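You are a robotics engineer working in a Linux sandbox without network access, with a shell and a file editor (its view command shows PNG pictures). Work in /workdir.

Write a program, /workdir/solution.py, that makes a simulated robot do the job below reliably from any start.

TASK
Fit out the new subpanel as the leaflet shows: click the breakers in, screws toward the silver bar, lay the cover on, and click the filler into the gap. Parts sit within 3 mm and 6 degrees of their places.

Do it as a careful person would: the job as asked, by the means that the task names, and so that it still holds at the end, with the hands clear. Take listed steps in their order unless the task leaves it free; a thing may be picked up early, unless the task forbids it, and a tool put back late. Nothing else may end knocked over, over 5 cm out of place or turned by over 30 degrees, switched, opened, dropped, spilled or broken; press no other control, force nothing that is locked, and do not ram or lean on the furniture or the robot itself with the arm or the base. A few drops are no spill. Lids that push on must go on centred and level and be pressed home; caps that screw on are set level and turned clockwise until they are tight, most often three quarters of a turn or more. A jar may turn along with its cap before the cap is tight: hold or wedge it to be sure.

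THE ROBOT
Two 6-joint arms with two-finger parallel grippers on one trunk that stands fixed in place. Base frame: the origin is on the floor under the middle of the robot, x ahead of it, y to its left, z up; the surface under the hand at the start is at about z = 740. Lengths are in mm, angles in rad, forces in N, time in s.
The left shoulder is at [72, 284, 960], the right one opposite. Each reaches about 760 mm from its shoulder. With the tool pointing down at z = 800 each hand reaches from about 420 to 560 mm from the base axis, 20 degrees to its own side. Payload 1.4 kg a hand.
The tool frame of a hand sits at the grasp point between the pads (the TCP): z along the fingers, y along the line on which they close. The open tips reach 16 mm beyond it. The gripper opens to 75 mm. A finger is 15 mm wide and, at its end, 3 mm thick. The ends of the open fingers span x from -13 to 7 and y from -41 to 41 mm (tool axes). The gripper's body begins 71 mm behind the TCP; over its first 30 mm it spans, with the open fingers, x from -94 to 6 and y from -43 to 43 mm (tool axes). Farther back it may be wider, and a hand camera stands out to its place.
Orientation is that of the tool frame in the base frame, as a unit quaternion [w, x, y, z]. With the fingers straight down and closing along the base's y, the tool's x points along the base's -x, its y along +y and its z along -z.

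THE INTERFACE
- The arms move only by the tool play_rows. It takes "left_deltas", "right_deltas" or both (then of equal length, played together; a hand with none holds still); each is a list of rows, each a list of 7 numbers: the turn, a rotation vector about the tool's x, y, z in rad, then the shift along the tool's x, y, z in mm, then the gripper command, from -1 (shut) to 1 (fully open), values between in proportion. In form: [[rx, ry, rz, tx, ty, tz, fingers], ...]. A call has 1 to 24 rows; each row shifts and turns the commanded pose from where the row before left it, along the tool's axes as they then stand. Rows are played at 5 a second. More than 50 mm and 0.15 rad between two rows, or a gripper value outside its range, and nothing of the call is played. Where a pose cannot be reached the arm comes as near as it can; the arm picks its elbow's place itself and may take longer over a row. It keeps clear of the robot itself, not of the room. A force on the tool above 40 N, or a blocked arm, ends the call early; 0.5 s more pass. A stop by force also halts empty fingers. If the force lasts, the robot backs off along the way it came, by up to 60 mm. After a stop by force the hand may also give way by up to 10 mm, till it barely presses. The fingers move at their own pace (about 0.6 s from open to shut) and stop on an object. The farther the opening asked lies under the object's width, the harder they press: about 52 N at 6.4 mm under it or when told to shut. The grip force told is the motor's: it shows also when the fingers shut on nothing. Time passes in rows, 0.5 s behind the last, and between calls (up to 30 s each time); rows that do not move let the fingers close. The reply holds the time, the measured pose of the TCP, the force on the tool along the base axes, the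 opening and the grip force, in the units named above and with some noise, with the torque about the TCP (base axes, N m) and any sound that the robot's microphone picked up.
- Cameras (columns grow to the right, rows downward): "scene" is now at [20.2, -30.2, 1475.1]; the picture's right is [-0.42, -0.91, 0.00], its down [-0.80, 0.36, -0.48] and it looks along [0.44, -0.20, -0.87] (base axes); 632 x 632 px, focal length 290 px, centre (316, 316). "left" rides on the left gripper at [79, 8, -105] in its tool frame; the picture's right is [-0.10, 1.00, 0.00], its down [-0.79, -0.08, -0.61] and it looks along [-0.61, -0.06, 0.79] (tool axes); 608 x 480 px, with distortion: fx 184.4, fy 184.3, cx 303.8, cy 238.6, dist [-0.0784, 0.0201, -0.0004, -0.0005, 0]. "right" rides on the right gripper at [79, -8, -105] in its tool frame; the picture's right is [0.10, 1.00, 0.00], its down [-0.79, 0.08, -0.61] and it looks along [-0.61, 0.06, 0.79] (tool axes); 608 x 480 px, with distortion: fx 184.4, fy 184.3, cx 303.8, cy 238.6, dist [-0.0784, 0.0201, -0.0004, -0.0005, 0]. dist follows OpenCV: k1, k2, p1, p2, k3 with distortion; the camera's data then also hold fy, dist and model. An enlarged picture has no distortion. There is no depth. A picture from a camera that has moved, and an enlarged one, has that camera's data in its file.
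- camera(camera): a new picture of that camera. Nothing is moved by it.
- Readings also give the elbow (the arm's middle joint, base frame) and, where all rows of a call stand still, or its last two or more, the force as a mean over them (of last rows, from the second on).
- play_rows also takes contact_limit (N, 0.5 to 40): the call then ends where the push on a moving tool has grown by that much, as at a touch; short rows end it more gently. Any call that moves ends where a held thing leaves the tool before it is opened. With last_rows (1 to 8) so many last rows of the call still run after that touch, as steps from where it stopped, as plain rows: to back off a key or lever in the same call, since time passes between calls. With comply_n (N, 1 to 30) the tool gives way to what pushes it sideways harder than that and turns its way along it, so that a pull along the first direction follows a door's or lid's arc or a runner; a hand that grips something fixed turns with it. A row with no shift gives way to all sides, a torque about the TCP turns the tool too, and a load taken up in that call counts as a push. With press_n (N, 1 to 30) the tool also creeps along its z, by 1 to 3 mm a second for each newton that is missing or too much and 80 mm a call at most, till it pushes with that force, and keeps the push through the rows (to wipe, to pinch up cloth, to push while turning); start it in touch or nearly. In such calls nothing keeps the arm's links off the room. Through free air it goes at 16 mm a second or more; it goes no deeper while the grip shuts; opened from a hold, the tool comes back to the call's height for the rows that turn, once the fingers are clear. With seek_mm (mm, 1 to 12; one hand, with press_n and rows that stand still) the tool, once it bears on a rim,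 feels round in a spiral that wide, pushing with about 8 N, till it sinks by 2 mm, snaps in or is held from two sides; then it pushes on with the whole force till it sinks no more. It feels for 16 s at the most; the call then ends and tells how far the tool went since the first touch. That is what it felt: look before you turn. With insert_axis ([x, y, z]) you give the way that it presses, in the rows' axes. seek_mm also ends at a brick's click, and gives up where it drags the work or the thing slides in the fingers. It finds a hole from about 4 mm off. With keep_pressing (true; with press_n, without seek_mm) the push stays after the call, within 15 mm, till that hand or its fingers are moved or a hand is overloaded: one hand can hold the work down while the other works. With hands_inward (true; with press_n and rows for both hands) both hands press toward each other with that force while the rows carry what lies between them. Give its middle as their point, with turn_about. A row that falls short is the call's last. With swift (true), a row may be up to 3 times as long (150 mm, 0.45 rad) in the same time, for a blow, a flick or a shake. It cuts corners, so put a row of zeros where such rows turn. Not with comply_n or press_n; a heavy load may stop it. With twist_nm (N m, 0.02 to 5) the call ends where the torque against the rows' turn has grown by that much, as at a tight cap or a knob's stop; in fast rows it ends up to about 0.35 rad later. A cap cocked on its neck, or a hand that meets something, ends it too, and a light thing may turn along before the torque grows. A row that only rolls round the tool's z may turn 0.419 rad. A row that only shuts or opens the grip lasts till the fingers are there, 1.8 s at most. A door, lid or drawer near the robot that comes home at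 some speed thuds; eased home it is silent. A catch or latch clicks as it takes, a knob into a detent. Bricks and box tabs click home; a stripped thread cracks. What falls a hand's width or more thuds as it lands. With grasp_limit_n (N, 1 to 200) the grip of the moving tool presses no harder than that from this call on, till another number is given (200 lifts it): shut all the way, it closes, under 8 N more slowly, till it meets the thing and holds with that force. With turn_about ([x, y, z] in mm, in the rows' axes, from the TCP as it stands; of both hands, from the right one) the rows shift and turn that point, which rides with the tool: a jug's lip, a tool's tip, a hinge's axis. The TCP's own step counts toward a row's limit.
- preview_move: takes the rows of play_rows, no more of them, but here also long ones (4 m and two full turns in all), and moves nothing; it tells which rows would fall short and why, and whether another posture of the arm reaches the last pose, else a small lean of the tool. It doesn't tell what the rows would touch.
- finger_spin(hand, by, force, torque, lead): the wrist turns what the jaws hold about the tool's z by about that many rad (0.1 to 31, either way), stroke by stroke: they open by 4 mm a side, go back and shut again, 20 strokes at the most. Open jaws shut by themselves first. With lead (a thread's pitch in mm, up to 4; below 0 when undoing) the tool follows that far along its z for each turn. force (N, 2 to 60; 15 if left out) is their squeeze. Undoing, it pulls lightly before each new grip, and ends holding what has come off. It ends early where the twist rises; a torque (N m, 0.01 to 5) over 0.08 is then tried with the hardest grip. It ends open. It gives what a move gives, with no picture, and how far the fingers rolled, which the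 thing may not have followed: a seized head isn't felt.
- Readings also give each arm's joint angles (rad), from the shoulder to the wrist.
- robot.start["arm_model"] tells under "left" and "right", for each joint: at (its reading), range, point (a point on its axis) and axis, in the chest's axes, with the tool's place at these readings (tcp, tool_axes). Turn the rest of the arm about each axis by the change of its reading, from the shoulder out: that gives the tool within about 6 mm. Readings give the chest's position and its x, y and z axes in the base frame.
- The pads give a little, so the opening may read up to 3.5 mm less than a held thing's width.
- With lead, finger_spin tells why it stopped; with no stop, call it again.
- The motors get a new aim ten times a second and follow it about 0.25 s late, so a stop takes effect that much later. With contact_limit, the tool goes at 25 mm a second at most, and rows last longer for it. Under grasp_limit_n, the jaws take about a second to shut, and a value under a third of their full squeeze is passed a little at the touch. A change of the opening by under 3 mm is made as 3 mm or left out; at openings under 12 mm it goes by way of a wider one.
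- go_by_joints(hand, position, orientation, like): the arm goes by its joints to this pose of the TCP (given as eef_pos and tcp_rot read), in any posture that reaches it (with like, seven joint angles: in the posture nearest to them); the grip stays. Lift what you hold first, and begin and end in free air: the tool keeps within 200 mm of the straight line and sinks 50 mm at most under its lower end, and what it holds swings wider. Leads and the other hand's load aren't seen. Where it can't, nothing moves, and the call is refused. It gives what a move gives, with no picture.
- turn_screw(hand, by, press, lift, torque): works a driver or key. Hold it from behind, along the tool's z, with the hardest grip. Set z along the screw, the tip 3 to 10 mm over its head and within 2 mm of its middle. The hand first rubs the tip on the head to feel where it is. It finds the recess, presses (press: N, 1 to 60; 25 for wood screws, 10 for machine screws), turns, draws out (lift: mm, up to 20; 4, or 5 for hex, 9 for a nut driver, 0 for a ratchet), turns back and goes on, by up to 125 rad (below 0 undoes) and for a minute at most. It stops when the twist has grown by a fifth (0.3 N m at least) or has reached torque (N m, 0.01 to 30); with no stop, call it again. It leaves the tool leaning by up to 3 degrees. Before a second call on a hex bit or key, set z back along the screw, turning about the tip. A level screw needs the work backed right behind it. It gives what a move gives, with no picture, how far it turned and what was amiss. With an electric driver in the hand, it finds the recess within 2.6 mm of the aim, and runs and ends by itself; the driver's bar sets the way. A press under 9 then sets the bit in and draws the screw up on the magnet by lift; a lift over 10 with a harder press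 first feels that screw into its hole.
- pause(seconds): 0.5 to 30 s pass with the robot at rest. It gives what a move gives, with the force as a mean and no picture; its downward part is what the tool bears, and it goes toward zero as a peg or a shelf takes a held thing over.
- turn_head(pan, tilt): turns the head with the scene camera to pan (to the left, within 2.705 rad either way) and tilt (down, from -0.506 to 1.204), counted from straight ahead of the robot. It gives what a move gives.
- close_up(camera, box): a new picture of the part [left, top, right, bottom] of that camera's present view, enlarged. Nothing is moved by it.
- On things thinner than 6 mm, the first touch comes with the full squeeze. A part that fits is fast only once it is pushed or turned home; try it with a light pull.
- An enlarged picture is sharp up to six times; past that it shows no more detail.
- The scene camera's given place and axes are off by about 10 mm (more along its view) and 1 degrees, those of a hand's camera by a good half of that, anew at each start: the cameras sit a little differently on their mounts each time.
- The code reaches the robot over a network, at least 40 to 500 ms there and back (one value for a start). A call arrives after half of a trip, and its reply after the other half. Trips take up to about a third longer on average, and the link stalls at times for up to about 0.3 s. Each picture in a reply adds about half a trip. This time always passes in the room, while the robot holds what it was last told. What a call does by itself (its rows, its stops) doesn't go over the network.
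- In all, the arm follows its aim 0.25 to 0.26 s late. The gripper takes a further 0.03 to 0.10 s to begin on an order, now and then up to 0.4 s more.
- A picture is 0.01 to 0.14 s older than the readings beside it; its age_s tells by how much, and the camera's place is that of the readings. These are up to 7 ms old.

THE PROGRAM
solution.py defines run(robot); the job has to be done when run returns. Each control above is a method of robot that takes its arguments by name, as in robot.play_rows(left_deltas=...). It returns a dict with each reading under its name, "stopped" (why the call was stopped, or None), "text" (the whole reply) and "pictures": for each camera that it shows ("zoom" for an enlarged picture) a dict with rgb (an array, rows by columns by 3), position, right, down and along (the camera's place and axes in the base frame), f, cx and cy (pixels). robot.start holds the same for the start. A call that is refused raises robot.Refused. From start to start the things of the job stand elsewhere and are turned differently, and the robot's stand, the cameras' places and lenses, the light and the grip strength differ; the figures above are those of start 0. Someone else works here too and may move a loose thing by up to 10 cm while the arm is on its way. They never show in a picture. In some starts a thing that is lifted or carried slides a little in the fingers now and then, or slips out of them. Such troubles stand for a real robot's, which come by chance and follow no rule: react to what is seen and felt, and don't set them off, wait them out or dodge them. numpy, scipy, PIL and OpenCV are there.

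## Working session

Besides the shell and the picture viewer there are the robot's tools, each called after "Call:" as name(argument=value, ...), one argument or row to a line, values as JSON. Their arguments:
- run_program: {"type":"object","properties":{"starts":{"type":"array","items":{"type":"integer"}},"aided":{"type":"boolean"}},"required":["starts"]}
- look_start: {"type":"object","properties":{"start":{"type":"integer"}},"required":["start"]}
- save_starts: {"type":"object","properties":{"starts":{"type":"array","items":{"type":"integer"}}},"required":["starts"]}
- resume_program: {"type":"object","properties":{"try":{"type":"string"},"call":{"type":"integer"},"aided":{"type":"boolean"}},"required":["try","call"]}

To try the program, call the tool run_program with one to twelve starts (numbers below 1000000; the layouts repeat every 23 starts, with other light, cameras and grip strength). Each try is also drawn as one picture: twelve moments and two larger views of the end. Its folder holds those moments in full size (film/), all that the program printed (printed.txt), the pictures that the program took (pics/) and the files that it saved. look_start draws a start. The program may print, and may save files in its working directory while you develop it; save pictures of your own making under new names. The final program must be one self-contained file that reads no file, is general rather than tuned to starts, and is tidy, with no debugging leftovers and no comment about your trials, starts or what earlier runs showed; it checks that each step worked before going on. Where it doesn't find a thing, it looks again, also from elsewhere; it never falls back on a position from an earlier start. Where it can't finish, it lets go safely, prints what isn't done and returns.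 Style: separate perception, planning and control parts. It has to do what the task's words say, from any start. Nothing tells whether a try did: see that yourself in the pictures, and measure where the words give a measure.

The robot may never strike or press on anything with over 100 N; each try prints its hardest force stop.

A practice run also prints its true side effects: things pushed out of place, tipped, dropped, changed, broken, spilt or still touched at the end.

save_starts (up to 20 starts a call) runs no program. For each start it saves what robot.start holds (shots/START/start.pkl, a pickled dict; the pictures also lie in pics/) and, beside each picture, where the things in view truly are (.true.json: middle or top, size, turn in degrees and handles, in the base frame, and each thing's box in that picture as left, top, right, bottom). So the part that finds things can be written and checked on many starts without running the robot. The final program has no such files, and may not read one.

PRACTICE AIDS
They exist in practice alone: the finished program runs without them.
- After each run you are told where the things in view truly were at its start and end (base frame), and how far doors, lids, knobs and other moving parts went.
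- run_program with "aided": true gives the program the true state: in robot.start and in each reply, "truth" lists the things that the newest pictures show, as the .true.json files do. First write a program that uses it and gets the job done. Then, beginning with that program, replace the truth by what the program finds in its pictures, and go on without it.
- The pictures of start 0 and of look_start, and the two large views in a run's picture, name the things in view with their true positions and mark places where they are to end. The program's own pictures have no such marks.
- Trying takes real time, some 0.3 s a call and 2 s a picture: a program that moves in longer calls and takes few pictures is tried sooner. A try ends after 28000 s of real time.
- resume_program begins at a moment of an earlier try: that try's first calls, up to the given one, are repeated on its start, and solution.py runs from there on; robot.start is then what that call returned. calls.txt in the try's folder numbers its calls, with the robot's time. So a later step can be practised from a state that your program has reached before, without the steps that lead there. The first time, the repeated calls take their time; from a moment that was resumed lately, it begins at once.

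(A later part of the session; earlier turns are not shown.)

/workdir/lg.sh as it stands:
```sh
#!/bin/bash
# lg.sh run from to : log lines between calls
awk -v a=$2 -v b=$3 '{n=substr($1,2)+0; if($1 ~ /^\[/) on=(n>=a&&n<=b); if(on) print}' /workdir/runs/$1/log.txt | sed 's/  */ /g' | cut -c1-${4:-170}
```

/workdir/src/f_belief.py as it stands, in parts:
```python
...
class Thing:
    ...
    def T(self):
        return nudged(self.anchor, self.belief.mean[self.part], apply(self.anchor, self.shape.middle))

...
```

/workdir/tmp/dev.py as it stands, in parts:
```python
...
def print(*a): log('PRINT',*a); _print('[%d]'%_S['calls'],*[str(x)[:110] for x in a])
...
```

Call:
run_program(
  starts=[5],
  aided=true,
)

```text
start 5: the program ran to its end; ended at 167 s after 97 calls; force stops 0; side effects: none; picture: runs/027_start5/film.png
truly, at the start (base frame, mm): new subpanel middle [455.0, -227.0, 774.0], turned -10.0 degrees; subpanel cover middle [776.0, 146.0, 750.0], turned -95.0 degrees; double breaker middle [496.0, 255.0, 765.0], turned 34.0 degrees; twenty amp breaker middle [514.0, -3.0, 752.0], turned -106.0 degrees; fifteen amp breaker middle [540.0, -665.0, 752.0], turned -44.0 degrees; ground fault breaker middle [521.0, 178.0, 752.0], turned -147.0 degrees; twenty amp breaker middle [379.0, 60.0, 752.0], turned 11.0 degrees; fifteen amp breaker middle [493.0, -554.0, 752.0], turned 151.0 degrees; fifteen amp breaker middle [394.0, -695.0, 752.0], turned -113.0 degrees; twenty amp breaker middle [488.0, -446.0, 752.0], turned 110.0 degrees; filler plate middle [723.0, -606.0, 750.0], turned -125.0 degrees
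truly, at the end (base frame, mm): new subpanel middle [455.0, -227.0, 774.0], turned -10.0 degrees; subpanel cover middle [776.0, 147.0, 750.0], turned -95.0 degrees; double breaker middle [496.0, 255.0, 765.0], turned 34.0 degrees; twenty amp breaker middle [514.0, -3.0, 752.0], turned -106.0 degrees; fifteen amp breaker middle [540.0, -665.0, 752.0], turned -44.0 degrees; ground fault breaker middle [521.0, 178.0, 752.0], turned -147.0 degrees; twenty amp breaker middle [379.0, 60.0, 752.0], turned 11.0 degrees; fifteen amp breaker middle [493.0, -554.0, 752.0], turned 151.0 degrees; fifteen amp breaker middle [394.0, -695.0, 752.0], turned -113.0 degrees; twenty amp breaker middle [488.0, -446.0, 752.0], turned 110.0 degrees; filler plate middle [723.0, -606.0, 750.0], turned -125.0 degrees
```

```bash
cd /workdir; ./lg.sh 027_start5 50 400 140 | grep -v "look head\|survey\|bear"
```

```text
[50 102] feel left -7.5 [1.1, 0.1, 9.1]
[51 103] at [717.5 296.7 758.4] want [715.4 296.8 753.8] [-3.3, 0.6, 9.3]
[52 104] at [720.1 296.6 757.4] want [715.4 296.8 753. ] [-4.6, 0.1, 10.4]
[53 105] at [719.3 296.6 757. ] want [715.4 296.8 752.7] [3.9, 1.2, 6.8]
[54 106] at [696.8 307.3 756.7] want [693.3 307.2 750.3] [4.7, -0.4, 6.7]
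[55 108] at [674.9 316.4 756.5] want [673. 316.7 750. ] [1.3, -0.6, 10.5]
[56 110] at [647.3 325.1 747.4] want [652.3 325.5 751.8] [7.5, -1.1, 3.6]
[64 121] look left cover #7 sc 0.62 least 0.61 merit 0.59 moved [ 88.5 -57.9 -0.5] 11.0deg 
[64 121] pushed to [773.4 150.3 750.7] -94
[64 121] STEP <lambda> real 80
[64 121] drag left cover [773.4 150.3 750.7] -> [670.2 228.5 750.7] at [-88. -57.6 19.6]
[67 129] look left cover #8 sc 0.61 least 0.57 merit 0.61 moved [-0.3 1.1 0. ] 0.2deg 
[69 131] look left cover #9 sc 0.56 least 0.53 merit 0.56 moved [-0.6 -0.2 -0. ] 0.1deg 
[70 133] at [716.2 246.2 789.4] want [716.1 247. 788.8] [6.3, -0.5, -1.4]
[83 147] feel left -8.8 [-4.1, 0.7, 11.0]
[84 148] at [718. 245.7 757. ] want [717.8 245.9 753.5] [-5.9, 1.2, 14.0]
[85 149] at [720.5 245.4 756.6] want [717.8 245.9 754.3] [-1.5, 0.9, 11.6]
[86 150] at [721.2 246.6 755.7] want [717.8 245.9 752.5] [-3.6, -1.0, 10.7]
[87 152] at [701.5 258.3 756.3] want [697.7 260. 751.2] [3.9, -1.7, 9.3]
[88 154] at [680.6 272.5 756.7] want [679.1 272.5 751. ] [5.6, -1.6, 7.8]
[89 155] at [654.9 286. 746.8] want [660.2 284.7 750.5] [2.9, -1.9, 5.3]
[97 167] look left cover #10 sc 0.62 least 0.60 merit 0.59 moved [ 82.3 -62.7 -1.5] 5.5deg 
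[97 167] pushed to [771.2 152.9 750.7] -94
```

```bash
cd /workdir; cat > solution.py <<'E'
import numpy as np
from scipy.spatial.transform import Rotation
def run(robot):
    def R(r):
        w,x,y,z=r['left_tcp_rot']; return Rotation.from_quat([x,y,z,w]).as_matrix()
    def tr(tag,r):
        t=robot.camera(camera='left')['truth']; t=t['things'] if isinstance(t,dict) else t
        print(tag,r['left_eef_pos'],r['left_force'],r['left_joint angles'],[(x['centre'],x['yaw']) for x in t if 'cover' in x['name']],[l for l in r['text'].split('\n') if not l.startswith(('left','right','chest','head','time'))])
    r=robot.start; tr('start',r)
    down=(R(r).T@[0,0,-1]).tolist()
    r=robot.play_rows(left_deltas=[[0]*6+[-1]]*8,press_n=16,insert_axis=down); tr('press',r)
    for k in range(2):
        d=(R(r).T@[-5,3,0]).tolist()
        r=robot.play_rows(left_deltas=[[0]*6+[-1]]*5+[[0,0,0,*d,-1]]*8,press_n=16,insert_axis=down); tr('drag',r)
E
```

```text
(no output)
```

Call:
resume_program(
  try="027_start5",
  call=82,
  aided=true,
)

```text
start 5: the program ran to its end; ended at 158 s after 7 calls; force stops 0; side effects: sp cover is still touched; picture: runs/028_start5/film.png
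truly, at the start (base frame, mm): new subpanel middle [455.0, -227.0, 774.0], turned -10.0 degrees; subpanel cover middle [776.0, 146.0, 750.0], turned -95.0 degrees; double breaker middle [496.0, 255.0, 765.0], turned 34.0 degrees; twenty amp breaker middle [514.0, -3.0, 752.0], turned -106.0 degrees; fifteen amp breaker middle [540.0, -665.0, 752.0], turned -44.0 degrees; ground fault breaker middle [521.0, 178.0, 752.0], turned -147.0 degrees; twenty amp breaker middle [379.0, 60.0, 752.0], turned 11.0 degrees; fifteen amp breaker middle [493.0, -554.0, 752.0], turned 151.0 degrees; fifteen amp breaker middle [394.0, -695.0, 752.0], turned -113.0 degrees; twenty amp breaker middle [488.0, -446.0, 752.0], turned 110.0 degrees; filler plate middle [723.0, -606.0, 750.0], turned -125.0 degrees
truly, at the end (base frame, mm): new subpanel middle [455.0, -227.0, 774.0], turned -10.0 degrees; subpanel cover middle [772.0, 151.0, 750.0], turned -94.0 degrees; double breaker middle [496.0, 255.0, 765.0], turned 34.0 degrees; twenty amp breaker middle [514.0, -3.0, 752.0], turned -106.0 degrees; fifteen amp breaker middle [540.0, -665.0, 752.0], turned -44.0 degrees; ground fault breaker middle [521.0, 178.0, 752.0], turned -147.0 degrees; twenty amp breaker middle [379.0, 60.0, 752.0], turned 11.0 degrees; fifteen amp breaker middle [493.0, -554.0, 752.0], turned 151.0 degrees; fifteen amp breaker middle [394.0, -695.0, 752.0], turned -113.0 degrees; twenty amp breaker middle [488.0, -446.0, 752.0], turned 110.0 degrees; filler plate middle [723.0, -606.0, 750.0], turned -125.0 degrees
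start [721.8, 243.8, 765.6] [1.2, 0.2, 7.7] [0.0, 1.236, 0.0, 1.044, 0.068, 1.494, 1.534] [([776.0, 146.0, 750.0], -95.0)] []
press [732.2, 242.6, 761.7] [-3.5, -0.6, 12.4] [-0.002, 1.272, 0.0, 1.044, -0.044, 1.484, 1.541] [([777.0, 146.0, 750.0], -95.0)] []
drag [703.1, 262.0, 758.6] [4.6, -2.7, 11.5] [-0.047, 1.176, 0.0, 1.358, -0.344, 1.422, 1.525] [([776.0, 147.0, 750.0], -95.0)] []
drag [667.3, 286.1, 756.1] [5.2, -3.1, 13.2] [-0.101, 1.091, 0.0, 1.593, -0.515, 1.375, 1.487] [([772.0, 151.0, 750.0], -94.0)] []
```

```bash
cd /workdir; sed -i 's/press_n=16/press_n=26/g; s/r\[.left_joint angles.\],//' solution.py
```

```text
(no output)
```

Call:
resume_program(
  try="027_start5",
  call=82,
  aided=true,
)

```text
start 5: the program ran to its end; ended at 158 s after 7 calls; force stops 0; side effects: sp cover is still touched; picture: runs/029_start5/film.png
truly, at the start (base frame, mm): new subpanel middle [455.0, -227.0, 774.0], turned -10.0 degrees; subpanel cover middle [776.0, 146.0, 750.0], turned -95.0 degrees; double breaker middle [496.0, 255.0, 765.0], turned 34.0 degrees; twenty amp breaker middle [514.0, -3.0, 752.0], turned -106.0 degrees; fifteen amp breaker middle [540.0, -665.0, 752.0], turned -44.0 degrees; ground fault breaker middle [521.0, 178.0, 752.0], turned -147.0 degrees; twenty amp breaker middle [379.0, 60.0, 752.0], turned 11.0 degrees; fifteen amp breaker middle [493.0, -554.0, 752.0], turned 151.0 degrees; fifteen amp breaker middle [394.0, -695.0, 752.0], turned -113.0 degrees; twenty amp breaker middle [488.0, -446.0, 752.0], turned 110.0 degrees; filler plate middle [723.0, -606.0, 750.0], turned -125.0 degrees
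truly, at the end (base frame, mm): new subpanel middle [455.0, -227.0, 774.0], turned -10.0 degrees; subpanel cover middle [774.0, 149.0, 750.0], turned -95.0 degrees; double breaker middle [496.0, 255.0, 765.0], turned 34.0 degrees; twenty amp breaker middle [514.0, -3.0, 752.0], turned -106.0 degrees; fifteen amp breaker middle [540.0, -665.0, 752.0], turned -44.0 degrees; ground fault breaker middle [521.0, 178.0, 752.0], turned -147.0 degrees; twenty amp breaker middle [379.0, 60.0, 752.0], turned 11.0 degrees; fifteen amp breaker middle [493.0, -554.0, 752.0], turned 151.0 degrees; fifteen amp breaker middle [394.0, -695.0, 752.0], turned -113.0 degrees; twenty amp breaker middle [488.0, -446.0, 752.0], turned 110.0 degrees; filler plate middle [723.0, -606.0, 750.0], turned -125.0 degrees
start [721.8, 243.8, 765.6] [1.2, 0.2, 7.7] [([776.0, 146.0, 750.0], -95.0)] []
press [741.2, 241.4, 758.5] [-6.9, -0.1, 18.9] [([778.0, 146.0, 750.0], -95.0)] []
drag [718.3, 259.9, 752.2] [8.3, -3.4, 16.5] [([776.0, 147.0, 750.0], -95.0)] []
drag [691.1, 282.2, 763.0] [-3.6, -0.4, 3.9] [([774.0, 149.0, 750.0], -95.0)] ['stops so far: 1', 'stopped in row 13 (left hand): the arm was blocked (hand on something outside); the commanded pose is now the measured one']
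```

```bash
cd /workdir; ls; wc -l src/*; cat mk.sh; cat tmp/cfg.py; cat tmp/ed.py; cat tmp/lib.py
```

```text
__pycache__
lg.sh
m.py
mk.sh
mont.py
pics
runs
shots
solution.py
src
start0
tmp
   112 src/a_geom.py
    96 src/b_kin.py
   336 src/c_track.py
    84 src/d_parts.py
    54 src/e2_colour.py
    52 src/e_hand.py
   112 src/f_belief.py
   220 src/g_robot.py
   102 src/h_eyes.py
    78 src/i_plan.py
   183 src/j_route.py
   175 src/k_survey.py
   105 src/l_push.py
   130 src/m_site.py
   261 src/n_skills.py
   207 src/o_job.py
  2307 total
#!/bin/bash
cd /workdir
python - "$@" <<'P'
import sys
order='a_geom b_kin c_track d_parts e_hand e2_colour f_belief h_eyes k_survey i_plan j_route l_push m_site g_robot n_skills o_job'.split()
parts=[open(f'src/{f}.py').read().strip('\n') for f in order]+[open(f).read() for f in sys.argv[1:]]
open('solution.py','w').write('\n\n\n'.join(parts)+'\n')
P
python -m py_compile solution.py
def main(job):
    job.attempt(job.prepare); s=job.site
    far=max(s.loose_breakers(),key=lambda b:min(np.linalg.norm(b.middle-a.kin.base) for a in s.arms))
    for p in (s.cover,s.cover):
        job.attempt(lambda: job.shove(p,s.toward_hands(p,s.obstacles(p))))
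CFG['main']=main
_follow2=Arm.follow
def follow2(self,poses,step=40.,turn=7.,**k):
    r=_follow2(self,poses,step,turn,**k)
    if step==8 and len(poses)==1: log('      at',self.pose()[:3,3],'want',poses[-1][:3,3],self.read('force'))
    return r
Arm.follow=follow2
def sub(f,a,b,n=1):
    f='/workdir/'+f
    s=open(f).read(); assert a in s,(f,a); open(f,'w').write(s.replace(a,b,n))
def between(f,a,b,new):
    f='/workdir/'+f
    s=open(f).read(); i=s.index(a); j=len(s) if b is None else s.index(b,i+1); open(f,'w').write(s[:i]+new+s[j:])
for _f in ('a_geom','b_kin','c_track','d_parts','e_hand','e2_colour','f_belief','h_eyes','k_survey','i_plan','j_route','l_push','m_site','g_robot','n_skills','o_job'): exec(open(f'/workdir/src/{_f}.py').read())
import pickle,json,time,sys,glob
from PIL import Image
np.set_printoptions(precision=2,suppress=True,linewidth=200)
def quat_R(q): return Rotation.from_quat([q[1],q[2],q[3],q[0]]).as_matrix()
def load(run): return pickle.load(open(f'/workdir/runs/{run}/log.pkl','rb'))
def tile(ims,out,cols=3,scale=1):
    H=max(i.shape[0] for i in ims);W=max(i.shape[1] for i in ims);rows=(len(ims)+cols-1)//cols
    M=np.zeros((H*rows,W*min(cols,len(ims)),3),np.uint8)
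    for k,i in enumerate(ims): M[(k//cols)*H:(k//cols)*H+i.shape[0],(k%cols)*W:(k%cols)*W+i.shape[1]]=i
    if scale!=1: M=cv2.resize(M,None,fx=scale,fy=scale,interpolation=cv2.INTER_AREA)
    Image.fromarray(M).save(out)
def gam(im,g=.6): return (255*(im/255.)**g).astype(np.uint8)
def draw(view,shape,T,im=None,col=(0,255,0),solids=None,scale=1,g=.7):
    if im is None: im=cv2.resize(gam(view.rgb,g),None,fx=scale,fy=scale,interpolation=cv2.INTER_CUBIC)
    e=Edges(view,shape,T,3,solids)
    for p in e.pixels: cv2.circle(im,tuple(np.round(((p+.5)*scale-.5)*16).astype(int)),10,col,-1,cv2.LINE_AA,4)
    return im
def truth_pose(t): return pose(rot_z(t['yaw']),[t['centre'][0],t['centre'][1],740])
def calibrate(view,mount,opening):
    v=view; v.T=mount; sh=finger_outline(opening); em=EdgeMaps(v,3)
    c=em.best_shifts(sh,[pose(None,mount[:3,2]*d) for d in range(-15,16,3)],70)
    f=max((fit_shape(v,sh,T,freedom(5,.5),(8,4,3),pivot=mount[:3,3],prior=np.eye(4)) for s,T in c[:3]),key=lambda f:f.score)
    return inv(f.T)@mount,f.score
```

```bash
cd /workdir; cat src/a_geom.py src/d_parts.py src/f_belief.py
```

```text
import itertools

import cv2
import numpy as np
from scipy.optimize import linear_sum_assignment
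from scipy.spatial.transform import Rotation

# ======================================================================================
# Geometry
# ======================================================================================

EX, EY, EZ = np.eye(3)


def unit(v):
    v = np.asarray(v, float)
    return v / np.maximum(np.linalg.norm(v, axis=-1, keepdims=True), 1e-12)


def rot(vector):
    return Rotation.from_rotvec(vector).as_matrix()


def rotvec(matrix):
    return Rotation.from_matrix(matrix).as_rotvec()


def rot_x(degrees):
    return rot(np.radians(degrees) * EX)


def rot_y(degrees):
    return rot(np.radians(degrees) * EY)


def rot_z(degrees):
    return rot(np.radians(degrees) * EZ)


def pose(R=None, p=None):
    T = np.eye(4)
    if R is not None:
        T[:3, :3] = R
    if p is not None:
        T[:3, 3] = p
    return T


HALF_TURN = pose(rot_z(180))
DOWN = rot_y(180)


def inv(T):
    return pose(T[:3, :3].T, -T[:3, :3].T @ T[:3, 3])


def apply(T, points):
    return np.asarray(points, float) @ T[:3, :3].T + T[:3, 3]


def shifted(T, step):
    """A pose, or a stack of them, moved without turning."""
    moved = np.array(T, float)
    moved[..., :3, 3] += step
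    return moved


def raised(T, height):
    return shifted(T, height * EZ)


def gap(A, B):
    """Distance (mm) and angle (degrees) between two poses."""
    return (np.linalg.norm(A[:3, 3] - B[:3, 3]),
            np.degrees(np.linalg.norm(rotvec(A[:3, :3].T @ B[:3, :3]))))


def blend(A, B, t):
    turn = rotvec(A[:3, :3].T @ B[:3, :3])
    return pose(A[:3, :3] @ rot(turn * t), A[:3, 3] + t * (B[:3, 3] - A[:3, 3]))


def wrap(angle):
    return (angle + np.pi) % (2 * np.pi) - np.pi


def nudged(T, twist, pivot):
    """T shifted by twist[:3] and turned by twist[3:] about the pivot, both in the outer frame."""
    R = rot(twist[3:])
    return pose(R, pivot + twist[:3] - R @ pivot) @ T


def spun(T, pivot, degrees):
    """T turned about the vertical through a point given in its own frame."""
    return nudged(T, np.r_[0, 0, 0, 0, 0, np.radians(degrees)], apply(T, pivot))


def heading(v):
    return np.degrees(np.arctan2(v[1], v[0]))


def twist_between(A, B, pivot):
    """The twist about the pivot that takes pose A to pose B."""
    R = B[:3, :3] @ A[:3, :3].T
    return np.concatenate([B[:3, 3] - pivot - R @ (A[:3, 3] - pivot), rotvec(R)])


def transport(lever):
    """The matrix that restates a twist about a point that lies one lever further."""
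    M = np.eye(6)
    M[:3, 3:] = np.cross(np.eye(3), lever).T
    return M
# ======================================================================================
# The parts of the job, each in its own frame (z up from its base)
# ======================================================================================

TABLE = 740.0
PITCH = 25.4
SLOT_FLOOR, SLOT_LINE = 17.0, 15.0
LEAFLET = {1.5: "double", 3: "twenty", 4: "fifteen", 5: "ground fault", 6: "twenty",
           8: "fifteen", 9: "fifteen", 10: "twenty"}
GAP_SLOT = 7


def sym(half):
    return (-half, half)


def slot_x(number):
    return (number - 5.5) * PITCH


def resting(shape, R, spot=(0, 0)):
    """The pose in which a shape, turned by R, rests on the table with its middle over a spot."""
    middle, lowest = R @ shape.middle, (shape.corners @ R.T)[:, 2].min()
    return pose(R, [spot[0] - middle[0], spot[1] - middle[1], TABLE - lowest])


def panel_shape():
    """x runs from slot 1 to slot 10, y from the silver bar to the copper bar."""
    X, Y, H, wall = 152.9, 100.3, 69.0, 1.5
    blocks = [Block(sym(X), (-Y, wall - Y), (0, H)), Block(sym(X), (Y - wall, Y), (0, H)),
              Block((-X, wall - X), sym(Y), (0, H)), Block((X - wall, X), sym(Y), (0, H)),
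              Block(sym(X), sym(Y), (0, 2), trust=0),
              Block(sym(132), (-28, 56), (2, SLOT_FLOOR), trust=0),
              Block(sym(131), (-30, -25.9), (2, 27), trust=0), Block(sym(131), (55.8, 60), (2, 27), trust=0),
              Block(sym(100.2), (-76.1, -64.1), (2, 15.2), trust=0.7)]
    blocks += [Block((x - 10.9, x + 10.9), (62.3, 85.9), (2, 27.2), trust=0.7) for x in (-40, 40)]
    marks = patch(sym(125.2), (32.8, 51.1), SLOT_FLOOR + 0.1, tint=(3, 1, 0))
    for number in range(1, 11):
        x = slot_x(number)
        marks += patch((x - 10.8, x + 10.8), (-14.1, 16), SLOT_FLOOR + 0.1, tint=(1, 1, 1))
        blocks.append(Block((x - 0.5, x + 0.5), (34.7, 49.2), (SLOT_FLOOR, 28.8), trust=0.6))
    return Shape(blocks, marks, 5.0)


def breaker_shape(half):
    """x across the poles, y from the screw end to the notched end."""
    blocks = [Block(sym(half), sym(38), (0, 52), bevel=(0.2, 1.2, 0.2)),
              Block(sym(half), sym(21), (52, 64), bevel=(0.4, 1.2, 0.2)),
              Block(sym(half - 6), (-7.4, 1.4), (64, 75), bevel=0.4)]
    marks = []
    for x in ([0] if half < 20 else sym(PITCH / 2)):
        marks += patch((x - 4.5, x + 4.5), -38.05, (29, 39), side=-1)
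    return Shape(blocks, marks, 3.0)


def cover_shape():
    """Laid out like the panel beneath it."""
    X, near, far, wall, plate, top = 131.4, -8.9, 39.4, 1.5, 9.5, 21.3
    blocks = [Block(sym(157), (-105, near + wall), (0, plate)), Block(sym(157), (far - wall, 105), (0, plate)),
              Block((-157, wall - X), sym(105), (0, plate)), Block((X - wall, 157), sym(105), (0, plate)),
              Block(sym(X), (near, near + wall), (plate, top)), Block(sym(X), (far - wall, far), (plate, top)),
              Block((-X, wall - X), (near, far), (plate, top)), Block((X - wall, X), (near, far), (plate, top))]
    return Shape(blocks, patch(sym(86), (-89, -27), plate + 0.1, tint=(1, 0.6, -1.5), trust=1.5), 5.0)


def filler_shape():
    return Shape([Block(sym(12.4), sym(20.9), (0, 10), bevel=(1, 1, 0), trust=0.6), Block(sym(12.4), sym(25), (10, 11.7)),
                  Block(sym(6), sym(12.8), (11.7, 19.7), bevel=0.3, trust=0.5)], spacing=2.0)


def leaflet_shape():
    """The sheet lies in the plane z = 0, with its stand behind it."""
    return Shape([Block(sym(212), (0, 300), (-100, 0), trust=0)], patch(sym(212), (0, 300), 0.1, tint=(1, 1, 1)), 6.0)


def finger_outline(opening):
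    """The fingers' outline as the hand's own camera sees it, in the tool frame."""
    line = np.array([(-45.6, 2.13, -34.76), (-16.27, 0.15, -2.26), (-5.81, -0.08, 8.32), (-1.94, -0.08, 11.88),
                     (7.59, 0.04, 12.31), (7.96, 2.83, 13.19), (8.03, 7.83, -14.9), (8.3, 14.47, -31.33),
                     (7.74, 20.87, -45.55)]) + [0, opening / 2, 0]
    facing = np.array([0.6, 0, -0.8])
    marks = [(a * flip, b * flip, facing, 1.0, np.zeros(3))
             for flip in ([1, 1, 1], [1, -1, 1]) for a, b in zip(line, line[1:])]
    return Shape([Block(sym(1), sym(1), (500, 501), trust=0)], marks, 1.5)
# ======================================================================================
# Perception: what is believed about the places of things and the errors of the readings
# ======================================================================================

class Belief:
    """One Gaussian over all unknowns; each owner keeps the indices of its own."""

    def __init__(self):
        self.mean, self.cov = np.zeros(0), np.zeros((0, 0))

    def add(self, spreads, mean=0.0):
        part = np.arange(len(spreads)) + len(self.mean)
        self.mean, self.cov = np.pad(self.mean, (0, len(part))), np.pad(self.cov, (0, len(part)))
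        self.fade(part, 0.0, spreads)
        self.mean[part] = mean
        return part

    def fade(self, part, keep, spreads):
        """Keep only a share of what was known about some unknowns."""
        self.mean[part] *= keep
        self.cov[part] *= keep
        self.cov[:, part] *= keep
        self.cov[part, part] += (1 - keep ** 2) * np.square(spreads)

    def relation(self, sensor, thing, noise):
        """How the thing's pose as seen by the sensor depends on the unknowns, and its freedom."""
        H = np.zeros((6, len(self.mean)))
        H[:, sensor.part] = -sensor.errors(thing.middle)
        H[:, thing.part] = np.eye(6)
        return H, np.linalg.cholesky(H @ self.cov @ H.T + np.diag(np.square(noise))).T

    def absorb(self, H, spread, step, information):
        """Take in a fit that was made with the freedom that relation gave."""
        gain = self.cov @ H.T @ np.linalg.inv(spread)
        self.mean += gain @ step
        self.cov -= gain @ (np.eye(6) - np.linalg.inv(information)) @ gain.T


class Thing:
    """Something that rests level on the table, or else lies astray in any pose. Its place is unknown until it is put."""

    def __init__(self, belief, kind, shape):
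        self.belief, self.kind, self.shape = belief, kind, shape
        self.part, self.anchor, self.lost_near, self.astray = belief.add(np.zeros(6)), None, None, False

    def spreads(self, shift, turn):
        return np.repeat([shift, np.radians(turn)], 3) * (1 if self.astray else np.array([1, 1, 0, 0, 0, 1]))

    def put(self, T, shift=20.0, turn=8.0, astray=False):
        self.anchor, self.lost_near, self.astray = T, None, astray
        self.belief.fade(self.part, 0.0, self.spreads(shift, turn))

    def lose(self, near):
        self.anchor, self.lost_near = None, near

    def loosen(self, shift, turn):
        self.belief.cov[self.part, self.part] += self.spreads(shift, turn) ** 2

    @property
    def T(self):
        return nudged(self.anchor, self.belief.mean[self.part], apply(self.anchor, self.shape.middle))

    @property
    def middle(self):
        return apply(self.T, self.shape.middle)

    @property
    def corners(self):
        return apply(self.T, self.shape.corners)

    def reconsider(self, view, fit, solids):
        """Change over to a look-alike pose if that suits the pictures better. Gives whether it did."""
        return False

    def examine(self, view, solids):
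        """Learn from a picture what its outline does not tell."""


def best_twin(view, shape, T, solids, level=True):
    """Of the turns that leave a breaker's body in place but not its nose, the one that fits best, and its score."""
    body, lowest = shape.blocks[0], lambda P: apply(P, shape.corners)[:, 2].min()
    turns = [rot_x(180)] + ([rot_y(90), rot_y(-90)] if body.half[0] > 20 else [])
    twins = [pose(R, body.middle - R @ body.middle) for R in turns]
    return max([(twin, fit_shape(view, shape, T @ twin, freedom(1, 1), (4, 3), solids).score) for twin in twins
                if not level or lowest(T @ twin) > lowest(T) - 3], key=lambda entry: entry[1], default=(None, 0.0))


class Breaker(Thing):
    """Its colours tell its kind. Its two ends look alike but for the toggle, which sits nearer to the screw."""

    def __init__(self, belief, kind, shape):
        super().__init__(belief, kind, shape)
        self.forget()

    def forget(self):
        self.sure_of_nose, self.sure_of_ends, self.misfits = 0.02, 0.0, dict.fromkeys(COLOURS, 0.0)

    def reconsider(self, view, fit, solids):
        twin, score = best_twin(view, self.shape, fit.T, solids, not self.astray)
        self.sure_of_nose = min(self.sure_of_nose + fit.score - score, 0.4)
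        if self.sure_of_nose >= 0:
            return False
        self.anchor = self.anchor @ twin
        self.forget()
        return True

    def examine(self, view, solids):
        self.sure_of_ends += read_toggle(view, self.shape, self.T, solids)[1]
        if self.sure_of_ends < 0:
            self.anchor, self.sure_of_ends = self.anchor @ HALF_TURN, -self.sure_of_ends
        for kind, misfit in colour_misfits(view, self.shape, self.T, solids).items():
            self.misfits[kind] += misfit
```

```bash
cd /workdir; cat src/b_kin.py src/c_track.py
```

```text
# ======================================================================================
# Kinematics
# ======================================================================================

def signed_angle(a, b, axis):
    return np.arctan2(np.sum(np.cross(a, b) * axis, -1), np.sum(a * b, -1))


class Kinematics:
    """One arm: a base yaw, three parallel pitch joints, a wrist yaw and a roll."""

    JOINTS = [0, 1, 3, 4, 5, 6]

    def __init__(self, model, chest):
        pick = lambda key: np.array(model[key], float)[self.JOINTS]
        self.q0, self.limits = pick("at"), pick("range")
        self.points = pick("point") + chest
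        self.axes = unit(pick("axis"))
        u, _, vt = np.linalg.svd(np.array(model["tool_axes"], float).T)
        self.tool0 = pose(u @ vt, np.array(model["tcp"]) + chest)
        base, shoulder, elbow, wrist, yaw, roll = self.points
        self.base = base
        normal = self.axes[1]
        radial = np.cross(normal, EZ)
        centre = roll + self.axes[5] * ((yaw - roll) @ self.axes[5])
        self.centre_in_tool = apply(inv(self.tool0), centre)
        flat = lambda v: np.array([v @ radial, v[2]])
        slope = lambda v: np.arctan2(-v[1], v[0])
        self.shoulder = np.array([(shoulder - base) @ radial, shoulder[2]])
        links = [flat(elbow - shoulder), flat(wrist - elbow), flat(centre - wrist)]
        self.lengths = [np.linalg.norm(v) for v in links]
        self.reference = np.zeros(6)
        self.signs = np.ones(6)
        stem = unit(centre - wrist)
        self.signs[0] = self.axes[0][2]
        self.signs[4] = np.sign(self.axes[4] @ np.cross(stem, normal))
        self.signs[5] = np.sign(self.axes[5] @ self.tool0[:3, 2])
        self.reference = self.inverse(self.tool0[None], raw=True)[0][0]

    def frames(self, q):
        """Motion of each link away from the model's own posture, for a stack of postures."""
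        turns = (np.asarray(q) - self.q0)[..., None] * self.axes
        steps = np.tile(np.eye(4), turns.shape[:-1] + (1, 1))
        steps[..., :3, :3] = rot(turns.reshape(-1, 3)).reshape(turns.shape + (3,))
        steps[..., :3, 3] = self.points - np.einsum("...kij,kj->...ki", steps[..., :3, :3], self.points)
        for k in range(1, 6):
            steps[..., k, :, :] = steps[..., k - 1, :, :] @ steps[..., k, :, :]
        return steps

    def forward(self, q):
        return self.frames(q)[..., -1, :, :] @ self.tool0

    def jacobian(self, q):
        """Shift of the tool (3 rows) and its turn (3 rows) for each joint."""
        frames = self.frames(q)
        axes = np.einsum("kij,kj->ki", frames[:, :3, :3], self.axes)
        points = np.einsum("kij,kj->ki", frames[:, :3, :3], self.points) + frames[:, :3, 3]
        return np.concatenate([np.cross(axes, (frames[-1] @ self.tool0)[:3, 3] - points), axes], 1).T

    def inverse(self, poses, raw=False):
        """Elbow-up joint angles, spare reach (mm) and skeleton for a stack of poses."""
        R, p = poses[:, :3, :3], poses[:, :3, 3]
        centre = p + R @ self.centre_in_tool
        away = centre - self.base
        azimuth = np.arctan2(away[:, 1], away[:, 0])
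        radial = np.stack([np.cos(azimuth), np.sin(azimuth), 0 * azimuth], -1)
        normal = np.cross(EZ, radial)
        along = R[:, :, 2]
        sideways = np.sum(along * normal, -1)
        stem = unit(along - sideways[:, None] * normal)
        wrist = centre - self.lengths[2] * stem
        r = np.sum((wrist - self.base) * radial, -1) - self.shoulder[0]
        h = wrist[:, 2] - self.shoulder[1]
        a, b = self.lengths[:2]
        span = np.hypot(r, h)
        d = np.clip(span, abs(a - b) + 1, a + b - 1e-6)
        upper = np.arctan2(-h, r) - np.arccos((a * a + d * d - b * b) / (2 * a * d))
        bend = np.pi - np.arccos((a * a + b * b - d * d) / (2 * a * b))
        pitch = np.arctan2(-stem[:, 2], np.sum(stem * radial, -1))
        hinge = np.cross(stem, normal)
        angles = np.stack([azimuth, upper, bend, wrap(pitch - upper - bend),
                           np.arcsin(np.clip(sideways, -1, 1)),
                           signed_angle(-hinge, R[:, :, 0], along)], -1)
        if raw:
            return angles, None
        change = angles - self.reference
        q = self.q0 + self.signs * change
        q[:, 5] = wrap(q[:, 5])
        shoulder = self.base + radial * self.shoulder[0]
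        shoulder[:, 2] = self.shoulder[1]
        elbow = shoulder + a * (radial * np.cos(upper)[:, None] - EZ * np.sin(upper)[:, None])
        return q, a + b - span, np.stack([shoulder, elbow, wrist, centre], 1)

    def spare_turn(self, q):
        """Least distance (rad) of any joint from its stop."""
        return np.minimum(q - self.limits[:, 0], self.limits[:, 1] - q).min(-1)
# ======================================================================================
# Perception: pictures, shapes and the fitting of a shape's edges to a picture
# ======================================================================================

EDGE_WORTH = 0.15


class View:
    """A picture and the camera that took it."""

    def __init__(self, picture, T=None):
        self.rgb = picture["rgb"]
        self.height, self.width = self.rgb.shape[:2]
        self.f = np.array([picture["f"], picture.get("fy", picture["f"])], float)
        self.centre = np.array([picture["cx"], picture["cy"]], float) - 0.5
        self.dist = np.array(picture.get("dist", np.zeros(5)), float)
        u, _, vt = np.linalg.svd(np.stack([picture[k] for k in ("right", "down", "along")], 1))
        self.told = pose(u @ vt, picture["position"])
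        self.T = self.told if T is None else T
        self.tone = cv2.GaussianBlur(np.log(self.rgb.astype(np.float32) + 24), (0, 0), 0.7)

    def pixels(self, local):
        """Pixels of points given in the camera's own frame."""
        xy = local[..., :2] / np.maximum(local[..., 2:], 1e-3)
        if self.dist.any():
            k1, k2, p1, p2, _ = self.dist
            x, y = xy[..., 0], xy[..., 1]
            r2 = x * x + y * y
            scale = 1 + k1 * r2 + k2 * r2 * r2
            xy = np.stack([x * scale + 2 * p1 * x * y + p2 * (r2 + 2 * x * x),
                           y * scale + p1 * (r2 + 2 * y * y) + 2 * p2 * x * y], -1)
        return xy * self.f + self.centre

    def project(self, points):
        return self.pixels(apply(inv(self.T), points))

    def inside(self, pixels, margin=2):
        return ((pixels >= margin) & (pixels <= np.array([self.width, self.height]) - 1 - margin)).all(-1)

    def on_plane(self, pixels, height):
        """Where the rays through undistorted pixels meet a level plane."""
        xy = (np.asarray(pixels, float) - self.centre) / self.f
        rays = np.concatenate([xy, np.ones_like(xy[..., :1])], -1) @ self.T[:3, :3].T
        return self.T[:3, 3] + rays * (height - self.T[2, 3]) / rays[..., 2:]

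    def sample(self, image, pixels):
        flat = np.asarray(pixels, np.float32).reshape(-1, 2)
        rows = -(-len(flat) // 1024)
        grid = np.resize(flat, (max(rows, 1), 1024, 2))
        values = cv2.remap(image, grid, None, cv2.INTER_LINEAR, borderMode=cv2.BORDER_REPLICATE)
        values = values.reshape(grid.shape[0] * 1024, -1)[:len(flat)]
        return values.reshape(np.shape(pixels)[:-1] + image.shape[2:])


class Block:
    """A box with edges bevelled along x, y, z. Trust weighs its edges in a fit; at 0 it only hides."""

    def __init__(self, x, y, z, bevel=0.0, trust=1.0, frame=None):
        self.low, self.high = np.array([x, y, z], float).T
        self.bevel, self.trust = np.broadcast_to(bevel, 3), trust
        self.frame = np.eye(4) if frame is None else frame
        self.middle = apply(self.frame, (self.low + self.high) / 2)
        self.half = (self.high - self.low) / 2
        self.axes = self.frame[:3, :3]

    def moved(self, T):
        return Block(*np.stack([self.low, self.high], 1), self.bevel, self.trust, T @ self.frame)

    def depth(self, points):
        """Signed distance of points from the box."""
        d = np.abs((points - self.middle) @ self.axes) - self.half
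        return np.linalg.norm(np.maximum(d, 0), axis=-1) + np.minimum(d.max(-1), 0)

    def planes(self):
        normals = np.concatenate([self.axes.T, -self.axes.T])
        return np.column_stack([normals, normals @ self.middle + np.tile(self.half, 2)])

    def corners(self):
        signs = np.array([[a, b, c] for a in (-1, 1) for b in (-1, 1) for c in (-1, 1)])
        return self.middle + (signs * self.half) @ self.axes.T

    def skin(self, step, inset):
        """Points spread over the faces, and the normal at each."""
        points, normals = [], []
        for k, sign in itertools.product(range(3), (1, -1)):
            lines = [np.linspace(inset - h, h - inset, 2 + int(2 * h / step)) for h in self.half]
            lines[k] = [sign * self.half[k]]
            points.append(np.stack(np.meshgrid(*lines), -1).reshape(-1, 3) @ self.axes.T + self.middle)
            normals.append(np.tile(sign * self.axes[:, k], (len(points[-1]), 1)))
        return np.concatenate(points), np.concatenate(normals)


def patch(x, y, z, tint=(0, 0, 0), trust=1.0, side=1):
    """The outline of a flat mark; the one of x, y, z that is a single number names its plane.

    The tint tells in which colours the mark outshines its ground, where that is known.
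    """
    spans = [np.broadcast_to(np.array(v, float), 2) for v in (x, y, z)]
    flat = int(np.argmin([abs(s[1] - s[0]) for s in spans]))
    a, b = [(flat + 1) % 3, (flat + 2) % 3][::side]
    corners = np.zeros((4, 3))
    corners[:, flat] = spans[flat][0]
    corners[:, a], corners[:, b] = spans[a][[0, 1, 1, 0]], spans[b][[0, 0, 1, 1]]
    return [(corners[k], corners[(k + 1) % 4], side * np.eye(3)[flat], trust, unit(tint)) for k in range(4)]


class Shape:
    """A rigid thing made of blocks and marks, with points spread along its edges."""

    def __init__(self, blocks, marks=(), spacing=4.0):
        self.blocks, self.marks, self.spacing = blocks, list(marks), spacing
        self.solids = np.array([b.planes() for b in blocks])
        self.corners = np.concatenate([b.corners() for b in blocks])
        self.middle = (self.corners.min(0) + self.corners.max(0)) / 2
        rows = []
        for block in blocks:
            if block.trust:
                rows += [row + (np.zeros(3),) for row in self.block_edges(block)]
        for start, end, normal, trust, tint in marks:
            rows += [(p, unit(end - start), normal, normal, 0, trust, tint) for p in self.spread(start, end)]
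        self.points, self.tangents, self.face_a, self.face_b, self.bevel, self.trust, self.tints = (
            np.array(column, float) for column in zip(*rows))

    def joined(self, other, T):
        """This shape with another fixed to it at pose T."""
        marks = [(*apply(T, [a, b]), T[:3, :3] @ normal, *rest) for a, b, normal, *rest in other.marks]
        return Shape(self.blocks + [b.moved(T) for b in other.blocks], self.marks + marks, self.spacing)

    def spread(self, start, end):
        count = max(1, round(np.linalg.norm(end - start) / self.spacing))
        return start + np.outer((np.arange(count) + 0.5) / count, end - start)

    def depth(self, points):
        return np.min([b.depth(points) for b in self.blocks], 0)

    def block_edges(self, block):
        rows = []
        for k in range(3):
            i, j = (k + 1) % 3, (k + 2) % 3
            along = block.axes[:, k]
            if block.half[k] < 2:
                continue
            for a in (block.axes[:, i], -block.axes[:, i]):
                for b in (block.axes[:, j], -block.axes[:, j]):
                    middle = block.middle + a * block.half[i] + b * block.half[j]
                    points = self.spread(middle - along * block.half[k], middle + along * block.half[k])
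                    beside_a, beside_b, beyond = (self.depth(points + 0.2 * d) < 0 for d in (a - b, b - a, a + b))
                    for p, sa, sb, sc in zip(points, beside_a, beside_b, beyond):
                        if not (sa or sb or sc):
                            rows.append((p, along, a, b, block.bevel[k], block.trust))
                        elif sc and sa != sb:
                            face = a if sb else b
                            rows.append((p + 0.05 * (face - (b if sb else a)), along, face, face, 0, 0.3 * block.trust))
        return rows

    def edges_seen(self, eye, solids=None):
        """Indices, places and weights of the edge points that an eye in the shape's frame sees."""
        toward = unit(eye - self.points)
        a, b = np.sum(toward * self.face_a, 1), np.sum(toward * self.face_b, 1)
        front = np.maximum(a, b) > 0.03
        both = np.minimum(a, b) > 0.03
        share = np.where(both, 0.5, ((a > b) == (a + b > 0)).astype(float))[:, None]
        points = self.points - self.bevel[:, None] * (share * self.face_a + (1 - share) * self.face_b)
        index = np.flatnonzero(front)
        starts = (self.points + 0.15 * (self.face_a + self.face_b))[index]
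        hidden = blocked(starts, eye, self.solids)
        if solids is not None and len(solids):
            hidden |= blocked(starts, eye, solids)
        index = index[~hidden]
        weights = self.trust * np.where(both & (self.bevel > 0), 0.5, 1.0)
        return index, points[index], weights[index]


def moved_solids(solids, T, grow=0.0):
    normals = solids[..., :3] @ T[:3, :3].T
    return np.concatenate([normals, (solids[..., 3] + normals @ T[:3, 3] + grow)[..., None]], -1)


def blocked(points, eye, solids):
    """Whether the line from each point to the eye runs through one of the convex solids."""
    normals, offsets = solids[..., :3].astype(np.float32), solids[..., 3].astype(np.float32)
    out_start = np.einsum("skd,pd->psk", normals, points.astype(np.float32), optimize=True) - offsets
    out_eye = normals @ eye.astype(np.float32) - offsets
    change = out_start - out_eye
    t = out_start / np.where(np.abs(change) < 1e-6, 1e-6, change)
    enter = np.where(change > -1e-6, t, 0).max(-1)
    leave = np.where(change <= -1e-6, t, 1).min(-1)
    return (np.maximum(enter, 0) < np.minimum(leave, 1)).any(-1)


def saturate(contrast):
    return contrast ** 2 / (contrast ** 2 + 0.14 ** 2)


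class Edges:
    """The visible edge points of a shape at one pose, and the picture's edges across each."""

    def __init__(self, view, shape, T, reach, solids=None):
        self.view = view
        to_shape = inv(T)
        others = None if solids is None or not len(solids) else moved_solids(solids, to_shape)
        index, points, weights = shape.edges_seen(apply(to_shape, view.T[:3, 3]), others)
        local = inv(view.T) @ T
        here = apply(local, points)
        pixels = view.pixels(here)
        along = view.pixels(apply(local, points + 0.5 * shape.tangents[index])) - pixels
        length = 2 * shape.spacing * np.linalg.norm(along, axis=1)
        keep = (here[:, 2] > 25) & view.inside(pixels) & (length > 0.8)
        self.tints, self.points, self.pixels = shape.tints[index[keep]], points[keep], pixels[keep]
        self.weights = weights[keep] * np.minimum(length[keep] / 4, 1)
        self.along, self.length = unit(along[keep]), length[keep]
        self.across = self.along[:, ::-1] * [-1, 1]
        self.reach = reach

    def search(self, choices=4):
        """Offsets (px) and strengths (0 to 1) of the strongest edges across each point."""
        steps = np.arange(-self.reach - 2, self.reach + 3, dtype=float)
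        spread = np.linspace(-0.5, 0.5, 5) * np.clip(self.length, 3, 12)[:, None]
        grid = (self.pixels[:, None, None] + steps[:, None, None] * self.across[:, None, None]
                + spread[:, None, :, None] * self.along[:, None, None])
        profile = np.sort(self.view.sample(self.view.tone, grid), 2)[:, :, 1:-1].mean(2)
        slope = self.contrast(profile[:, :-2] - profile[:, 2:])
        left, middle, right = slope[:, :-2], slope[:, 1:-1], slope[:, 2:]
        peaks = np.where((middle > left) & (middle >= right), middle, 0)
        shift = 0.5 * (left - right) / np.minimum(left - 2 * middle + right, -1e-6)
        best = np.argsort(-peaks, 1)[:, :choices]
        offsets = np.take_along_axis(steps[2:-2] + np.clip(shift, -0.5, 0.5), best, 1)
        peaks = np.take_along_axis(peaks, best, 1)
        return offsets, saturate(peaks)

    def contrast(self, steps):
        """How much each point's steps in tone look like the edge expected there."""
        tinted = np.maximum(np.einsum("psc,pc->ps", steps, self.tints), 0)
        return np.where(self.tints.any(1)[:, None], tinted, np.linalg.norm(steps, axis=-1))

    def ratings(self, poses):
        """The share of these points that lie on an edge of the picture, for each of some poses nearby."""
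        pixels = np.stack([self.view.project(apply(T, self.points)) for T in poses], 1)
        side = lambda k: self.view.sample(self.view.tone, pixels + k * self.across[:, None])
        strength = saturate(self.contrast(side(-1) - side(1))) * self.view.inside(pixels)
        return self.weights @ strength / max(self.weights.sum(), 1e-9)

    def offsets(self, T):
        return np.sum((self.view.project(apply(T, self.points)) - self.pixels) * self.across, 1)


class Fit:
    """A fitted pose, with the share of the shape's edges found: in all, and in the worst direction."""

    def __init__(self, T, step, information, score=0.0, least=0.0):
        self.T, self.step, self.information, self.score, self.least = T, step, information, score, least
        self.merit = score - 0.004 * step @ step


def fit_shape(view, shape, T, freedom, reaches=(12, 5, 3), solids=None, pivot=None, prior=None):
    """Refine a pose. The rows of freedom are the allowed shifts and turns, each one spread long."""
    prior = T if prior is None else prior
    pivot = apply(prior, shape.middle) if pivot is None else pivot
    place = lambda x: nudged(prior, x @ freedom, pivot)
    x = np.linalg.lstsq(freedom.T, twist_between(prior, T, pivot), rcond=None)[0]
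    identity = np.eye(len(x))
    for reach in reaches:
        edges = Edges(view, shape, place(x), reach, solids)
        if edges.weights.sum() < 4:
            return Fit(prior, 0 * x, identity)
        found, strength = edges.search()
        J = np.stack([edges.offsets(place(x + 1e-2 * e)) / 1e-2 for e in identity], 1)
        weights = edges.weights * EDGE_WORTH
        start = x.copy()
        for width in np.geomspace(0.55 * reach, max(0.2 * reach, 0.7), 7):
            miss = found - (J @ (x - start))[:, None]
            belief = strength * np.exp(-0.5 * (miss / width) ** 2)
            share = belief / (belief.sum(1, keepdims=True) + 0.15) * weights[:, None] / min(width, 2) ** 2
            information = (J.T * share.sum(1)) @ J + identity
            x = x + np.linalg.solve(information, J.T @ (share * miss).sum(1) - x)
    miss = found - (J @ (x - start))[:, None]
    support = (strength * np.exp(-0.5 * (miss / 1.3) ** 2)).max(1) * edges.weights
    met, sought = ((edges.across.T * w) @ edges.across for w in (support, edges.weights))
    least = np.linalg.eigvals(np.linalg.solve(sought + np.eye(2), met)).real.min()
    return Fit(place(x), x, information, support.sum() / edges.weights.sum(), least)


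def freedom(shift=(0, 0, 0), turn=(0, 0, 0), axes=np.eye(3)):
    """Allowed shifts (mm) along and turns (degrees) about the columns of axes."""
    shift, turn = np.broadcast_to(shift, 3), np.radians(np.broadcast_to(turn, 3))
    rows = [np.r_[s * a, 0, 0, 0] for s, a in zip(shift, axes.T) if s]
    return np.array(rows + [np.r_[0, 0, 0, t * a] for t, a in zip(turn, axes.T) if t])


class EdgeMaps:
    """A shrunk picture's edges sorted by direction, to try many poses of a shape quickly."""

    BINS = 12

    def __init__(self, view, shrink):
        self.view, self.shrink = view, shrink
        small = cv2.GaussianBlur(view.tone, (0, 0), 0.35 * shrink)[::shrink, ::shrink]
        dx, dy = cv2.Sobel(small, -1, 1, 0) / 4, cv2.Sobel(small, -1, 0, 1) / 4
        xx, yy, xy = (dx * dx).sum(2), (dy * dy).sum(2), (dx * dy).sum(2)
        power = np.hypot(xx - yy, 2 * xy)
        direction = np.arctan2(2 * xy, xx - yy)
        strength = power / (power + 0.2 ** 2)
        self.maps = np.array([
            cv2.GaussianBlur(strength * np.maximum(np.cos(direction - 2 * np.pi * k / self.BINS), 0) ** 3,
                             (0, 0), 0.8) for k in range(self.BINS)], np.float32)

    def erase(self, points):
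        """Leave out the edges within the outline of some points."""
        mask = np.zeros(self.maps.shape[1:], np.uint8)
        outline = cv2.convexHull(np.round(self.view.project(points) / self.shrink).astype(np.int32))
        self.maps[:, cv2.fillConvexPoly(mask, outline, 1) > 0] = 0

    def best_shifts(self, shape, poses, span, solids=None, normal=None):
        """Each pose, slid by up to span pixels to where it fits best, with its score; best first."""
        view, n = self.view, int(np.ceil(span / self.shrink))
        padded = np.pad(self.maps, ((0, 0), (n, n + 1), (n, n + 1)))
        windows = np.lib.stride_tricks.sliding_window_view(padded, (2 * n + 1, 2 * n + 1), (1, 2))
        results = []
        for T in poses:
            edges = Edges(view, shape, T, 0, solids)
            if edges.weights.sum() < 4:
                continue
            every = slice(None, None, 1 + len(edges.points) // 300)
            column, row = np.round(edges.pixels[every] / self.shrink).astype(int).T
            angle = np.arctan2(edges.across[every, 1], edges.across[every, 0])
            bins = np.round(angle / np.pi * self.BINS).astype(int) % self.BINS
            weights = edges.weights[every].astype(np.float32)
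            scores = np.tensordot(weights / weights.sum(), windows[bins, row, column], 1)
            dv, du = np.unravel_index(scores.argmax(), scores.shape)
            middle = apply(T, edges.points.mean(0))
            plane = view.T[:3, 2] if normal is None else normal
            sideways = np.linalg.svd(plane[None])[2][1:]
            per_mm = view.project(middle + sideways) - view.project(middle)
            step = np.linalg.solve(per_mm.T, (np.array([du, dv]) - n) * self.shrink) @ sideways
            results.append((float(scores.max()), shifted(T, step)))
        return sorted(results, key=lambda r: -r[0])
```

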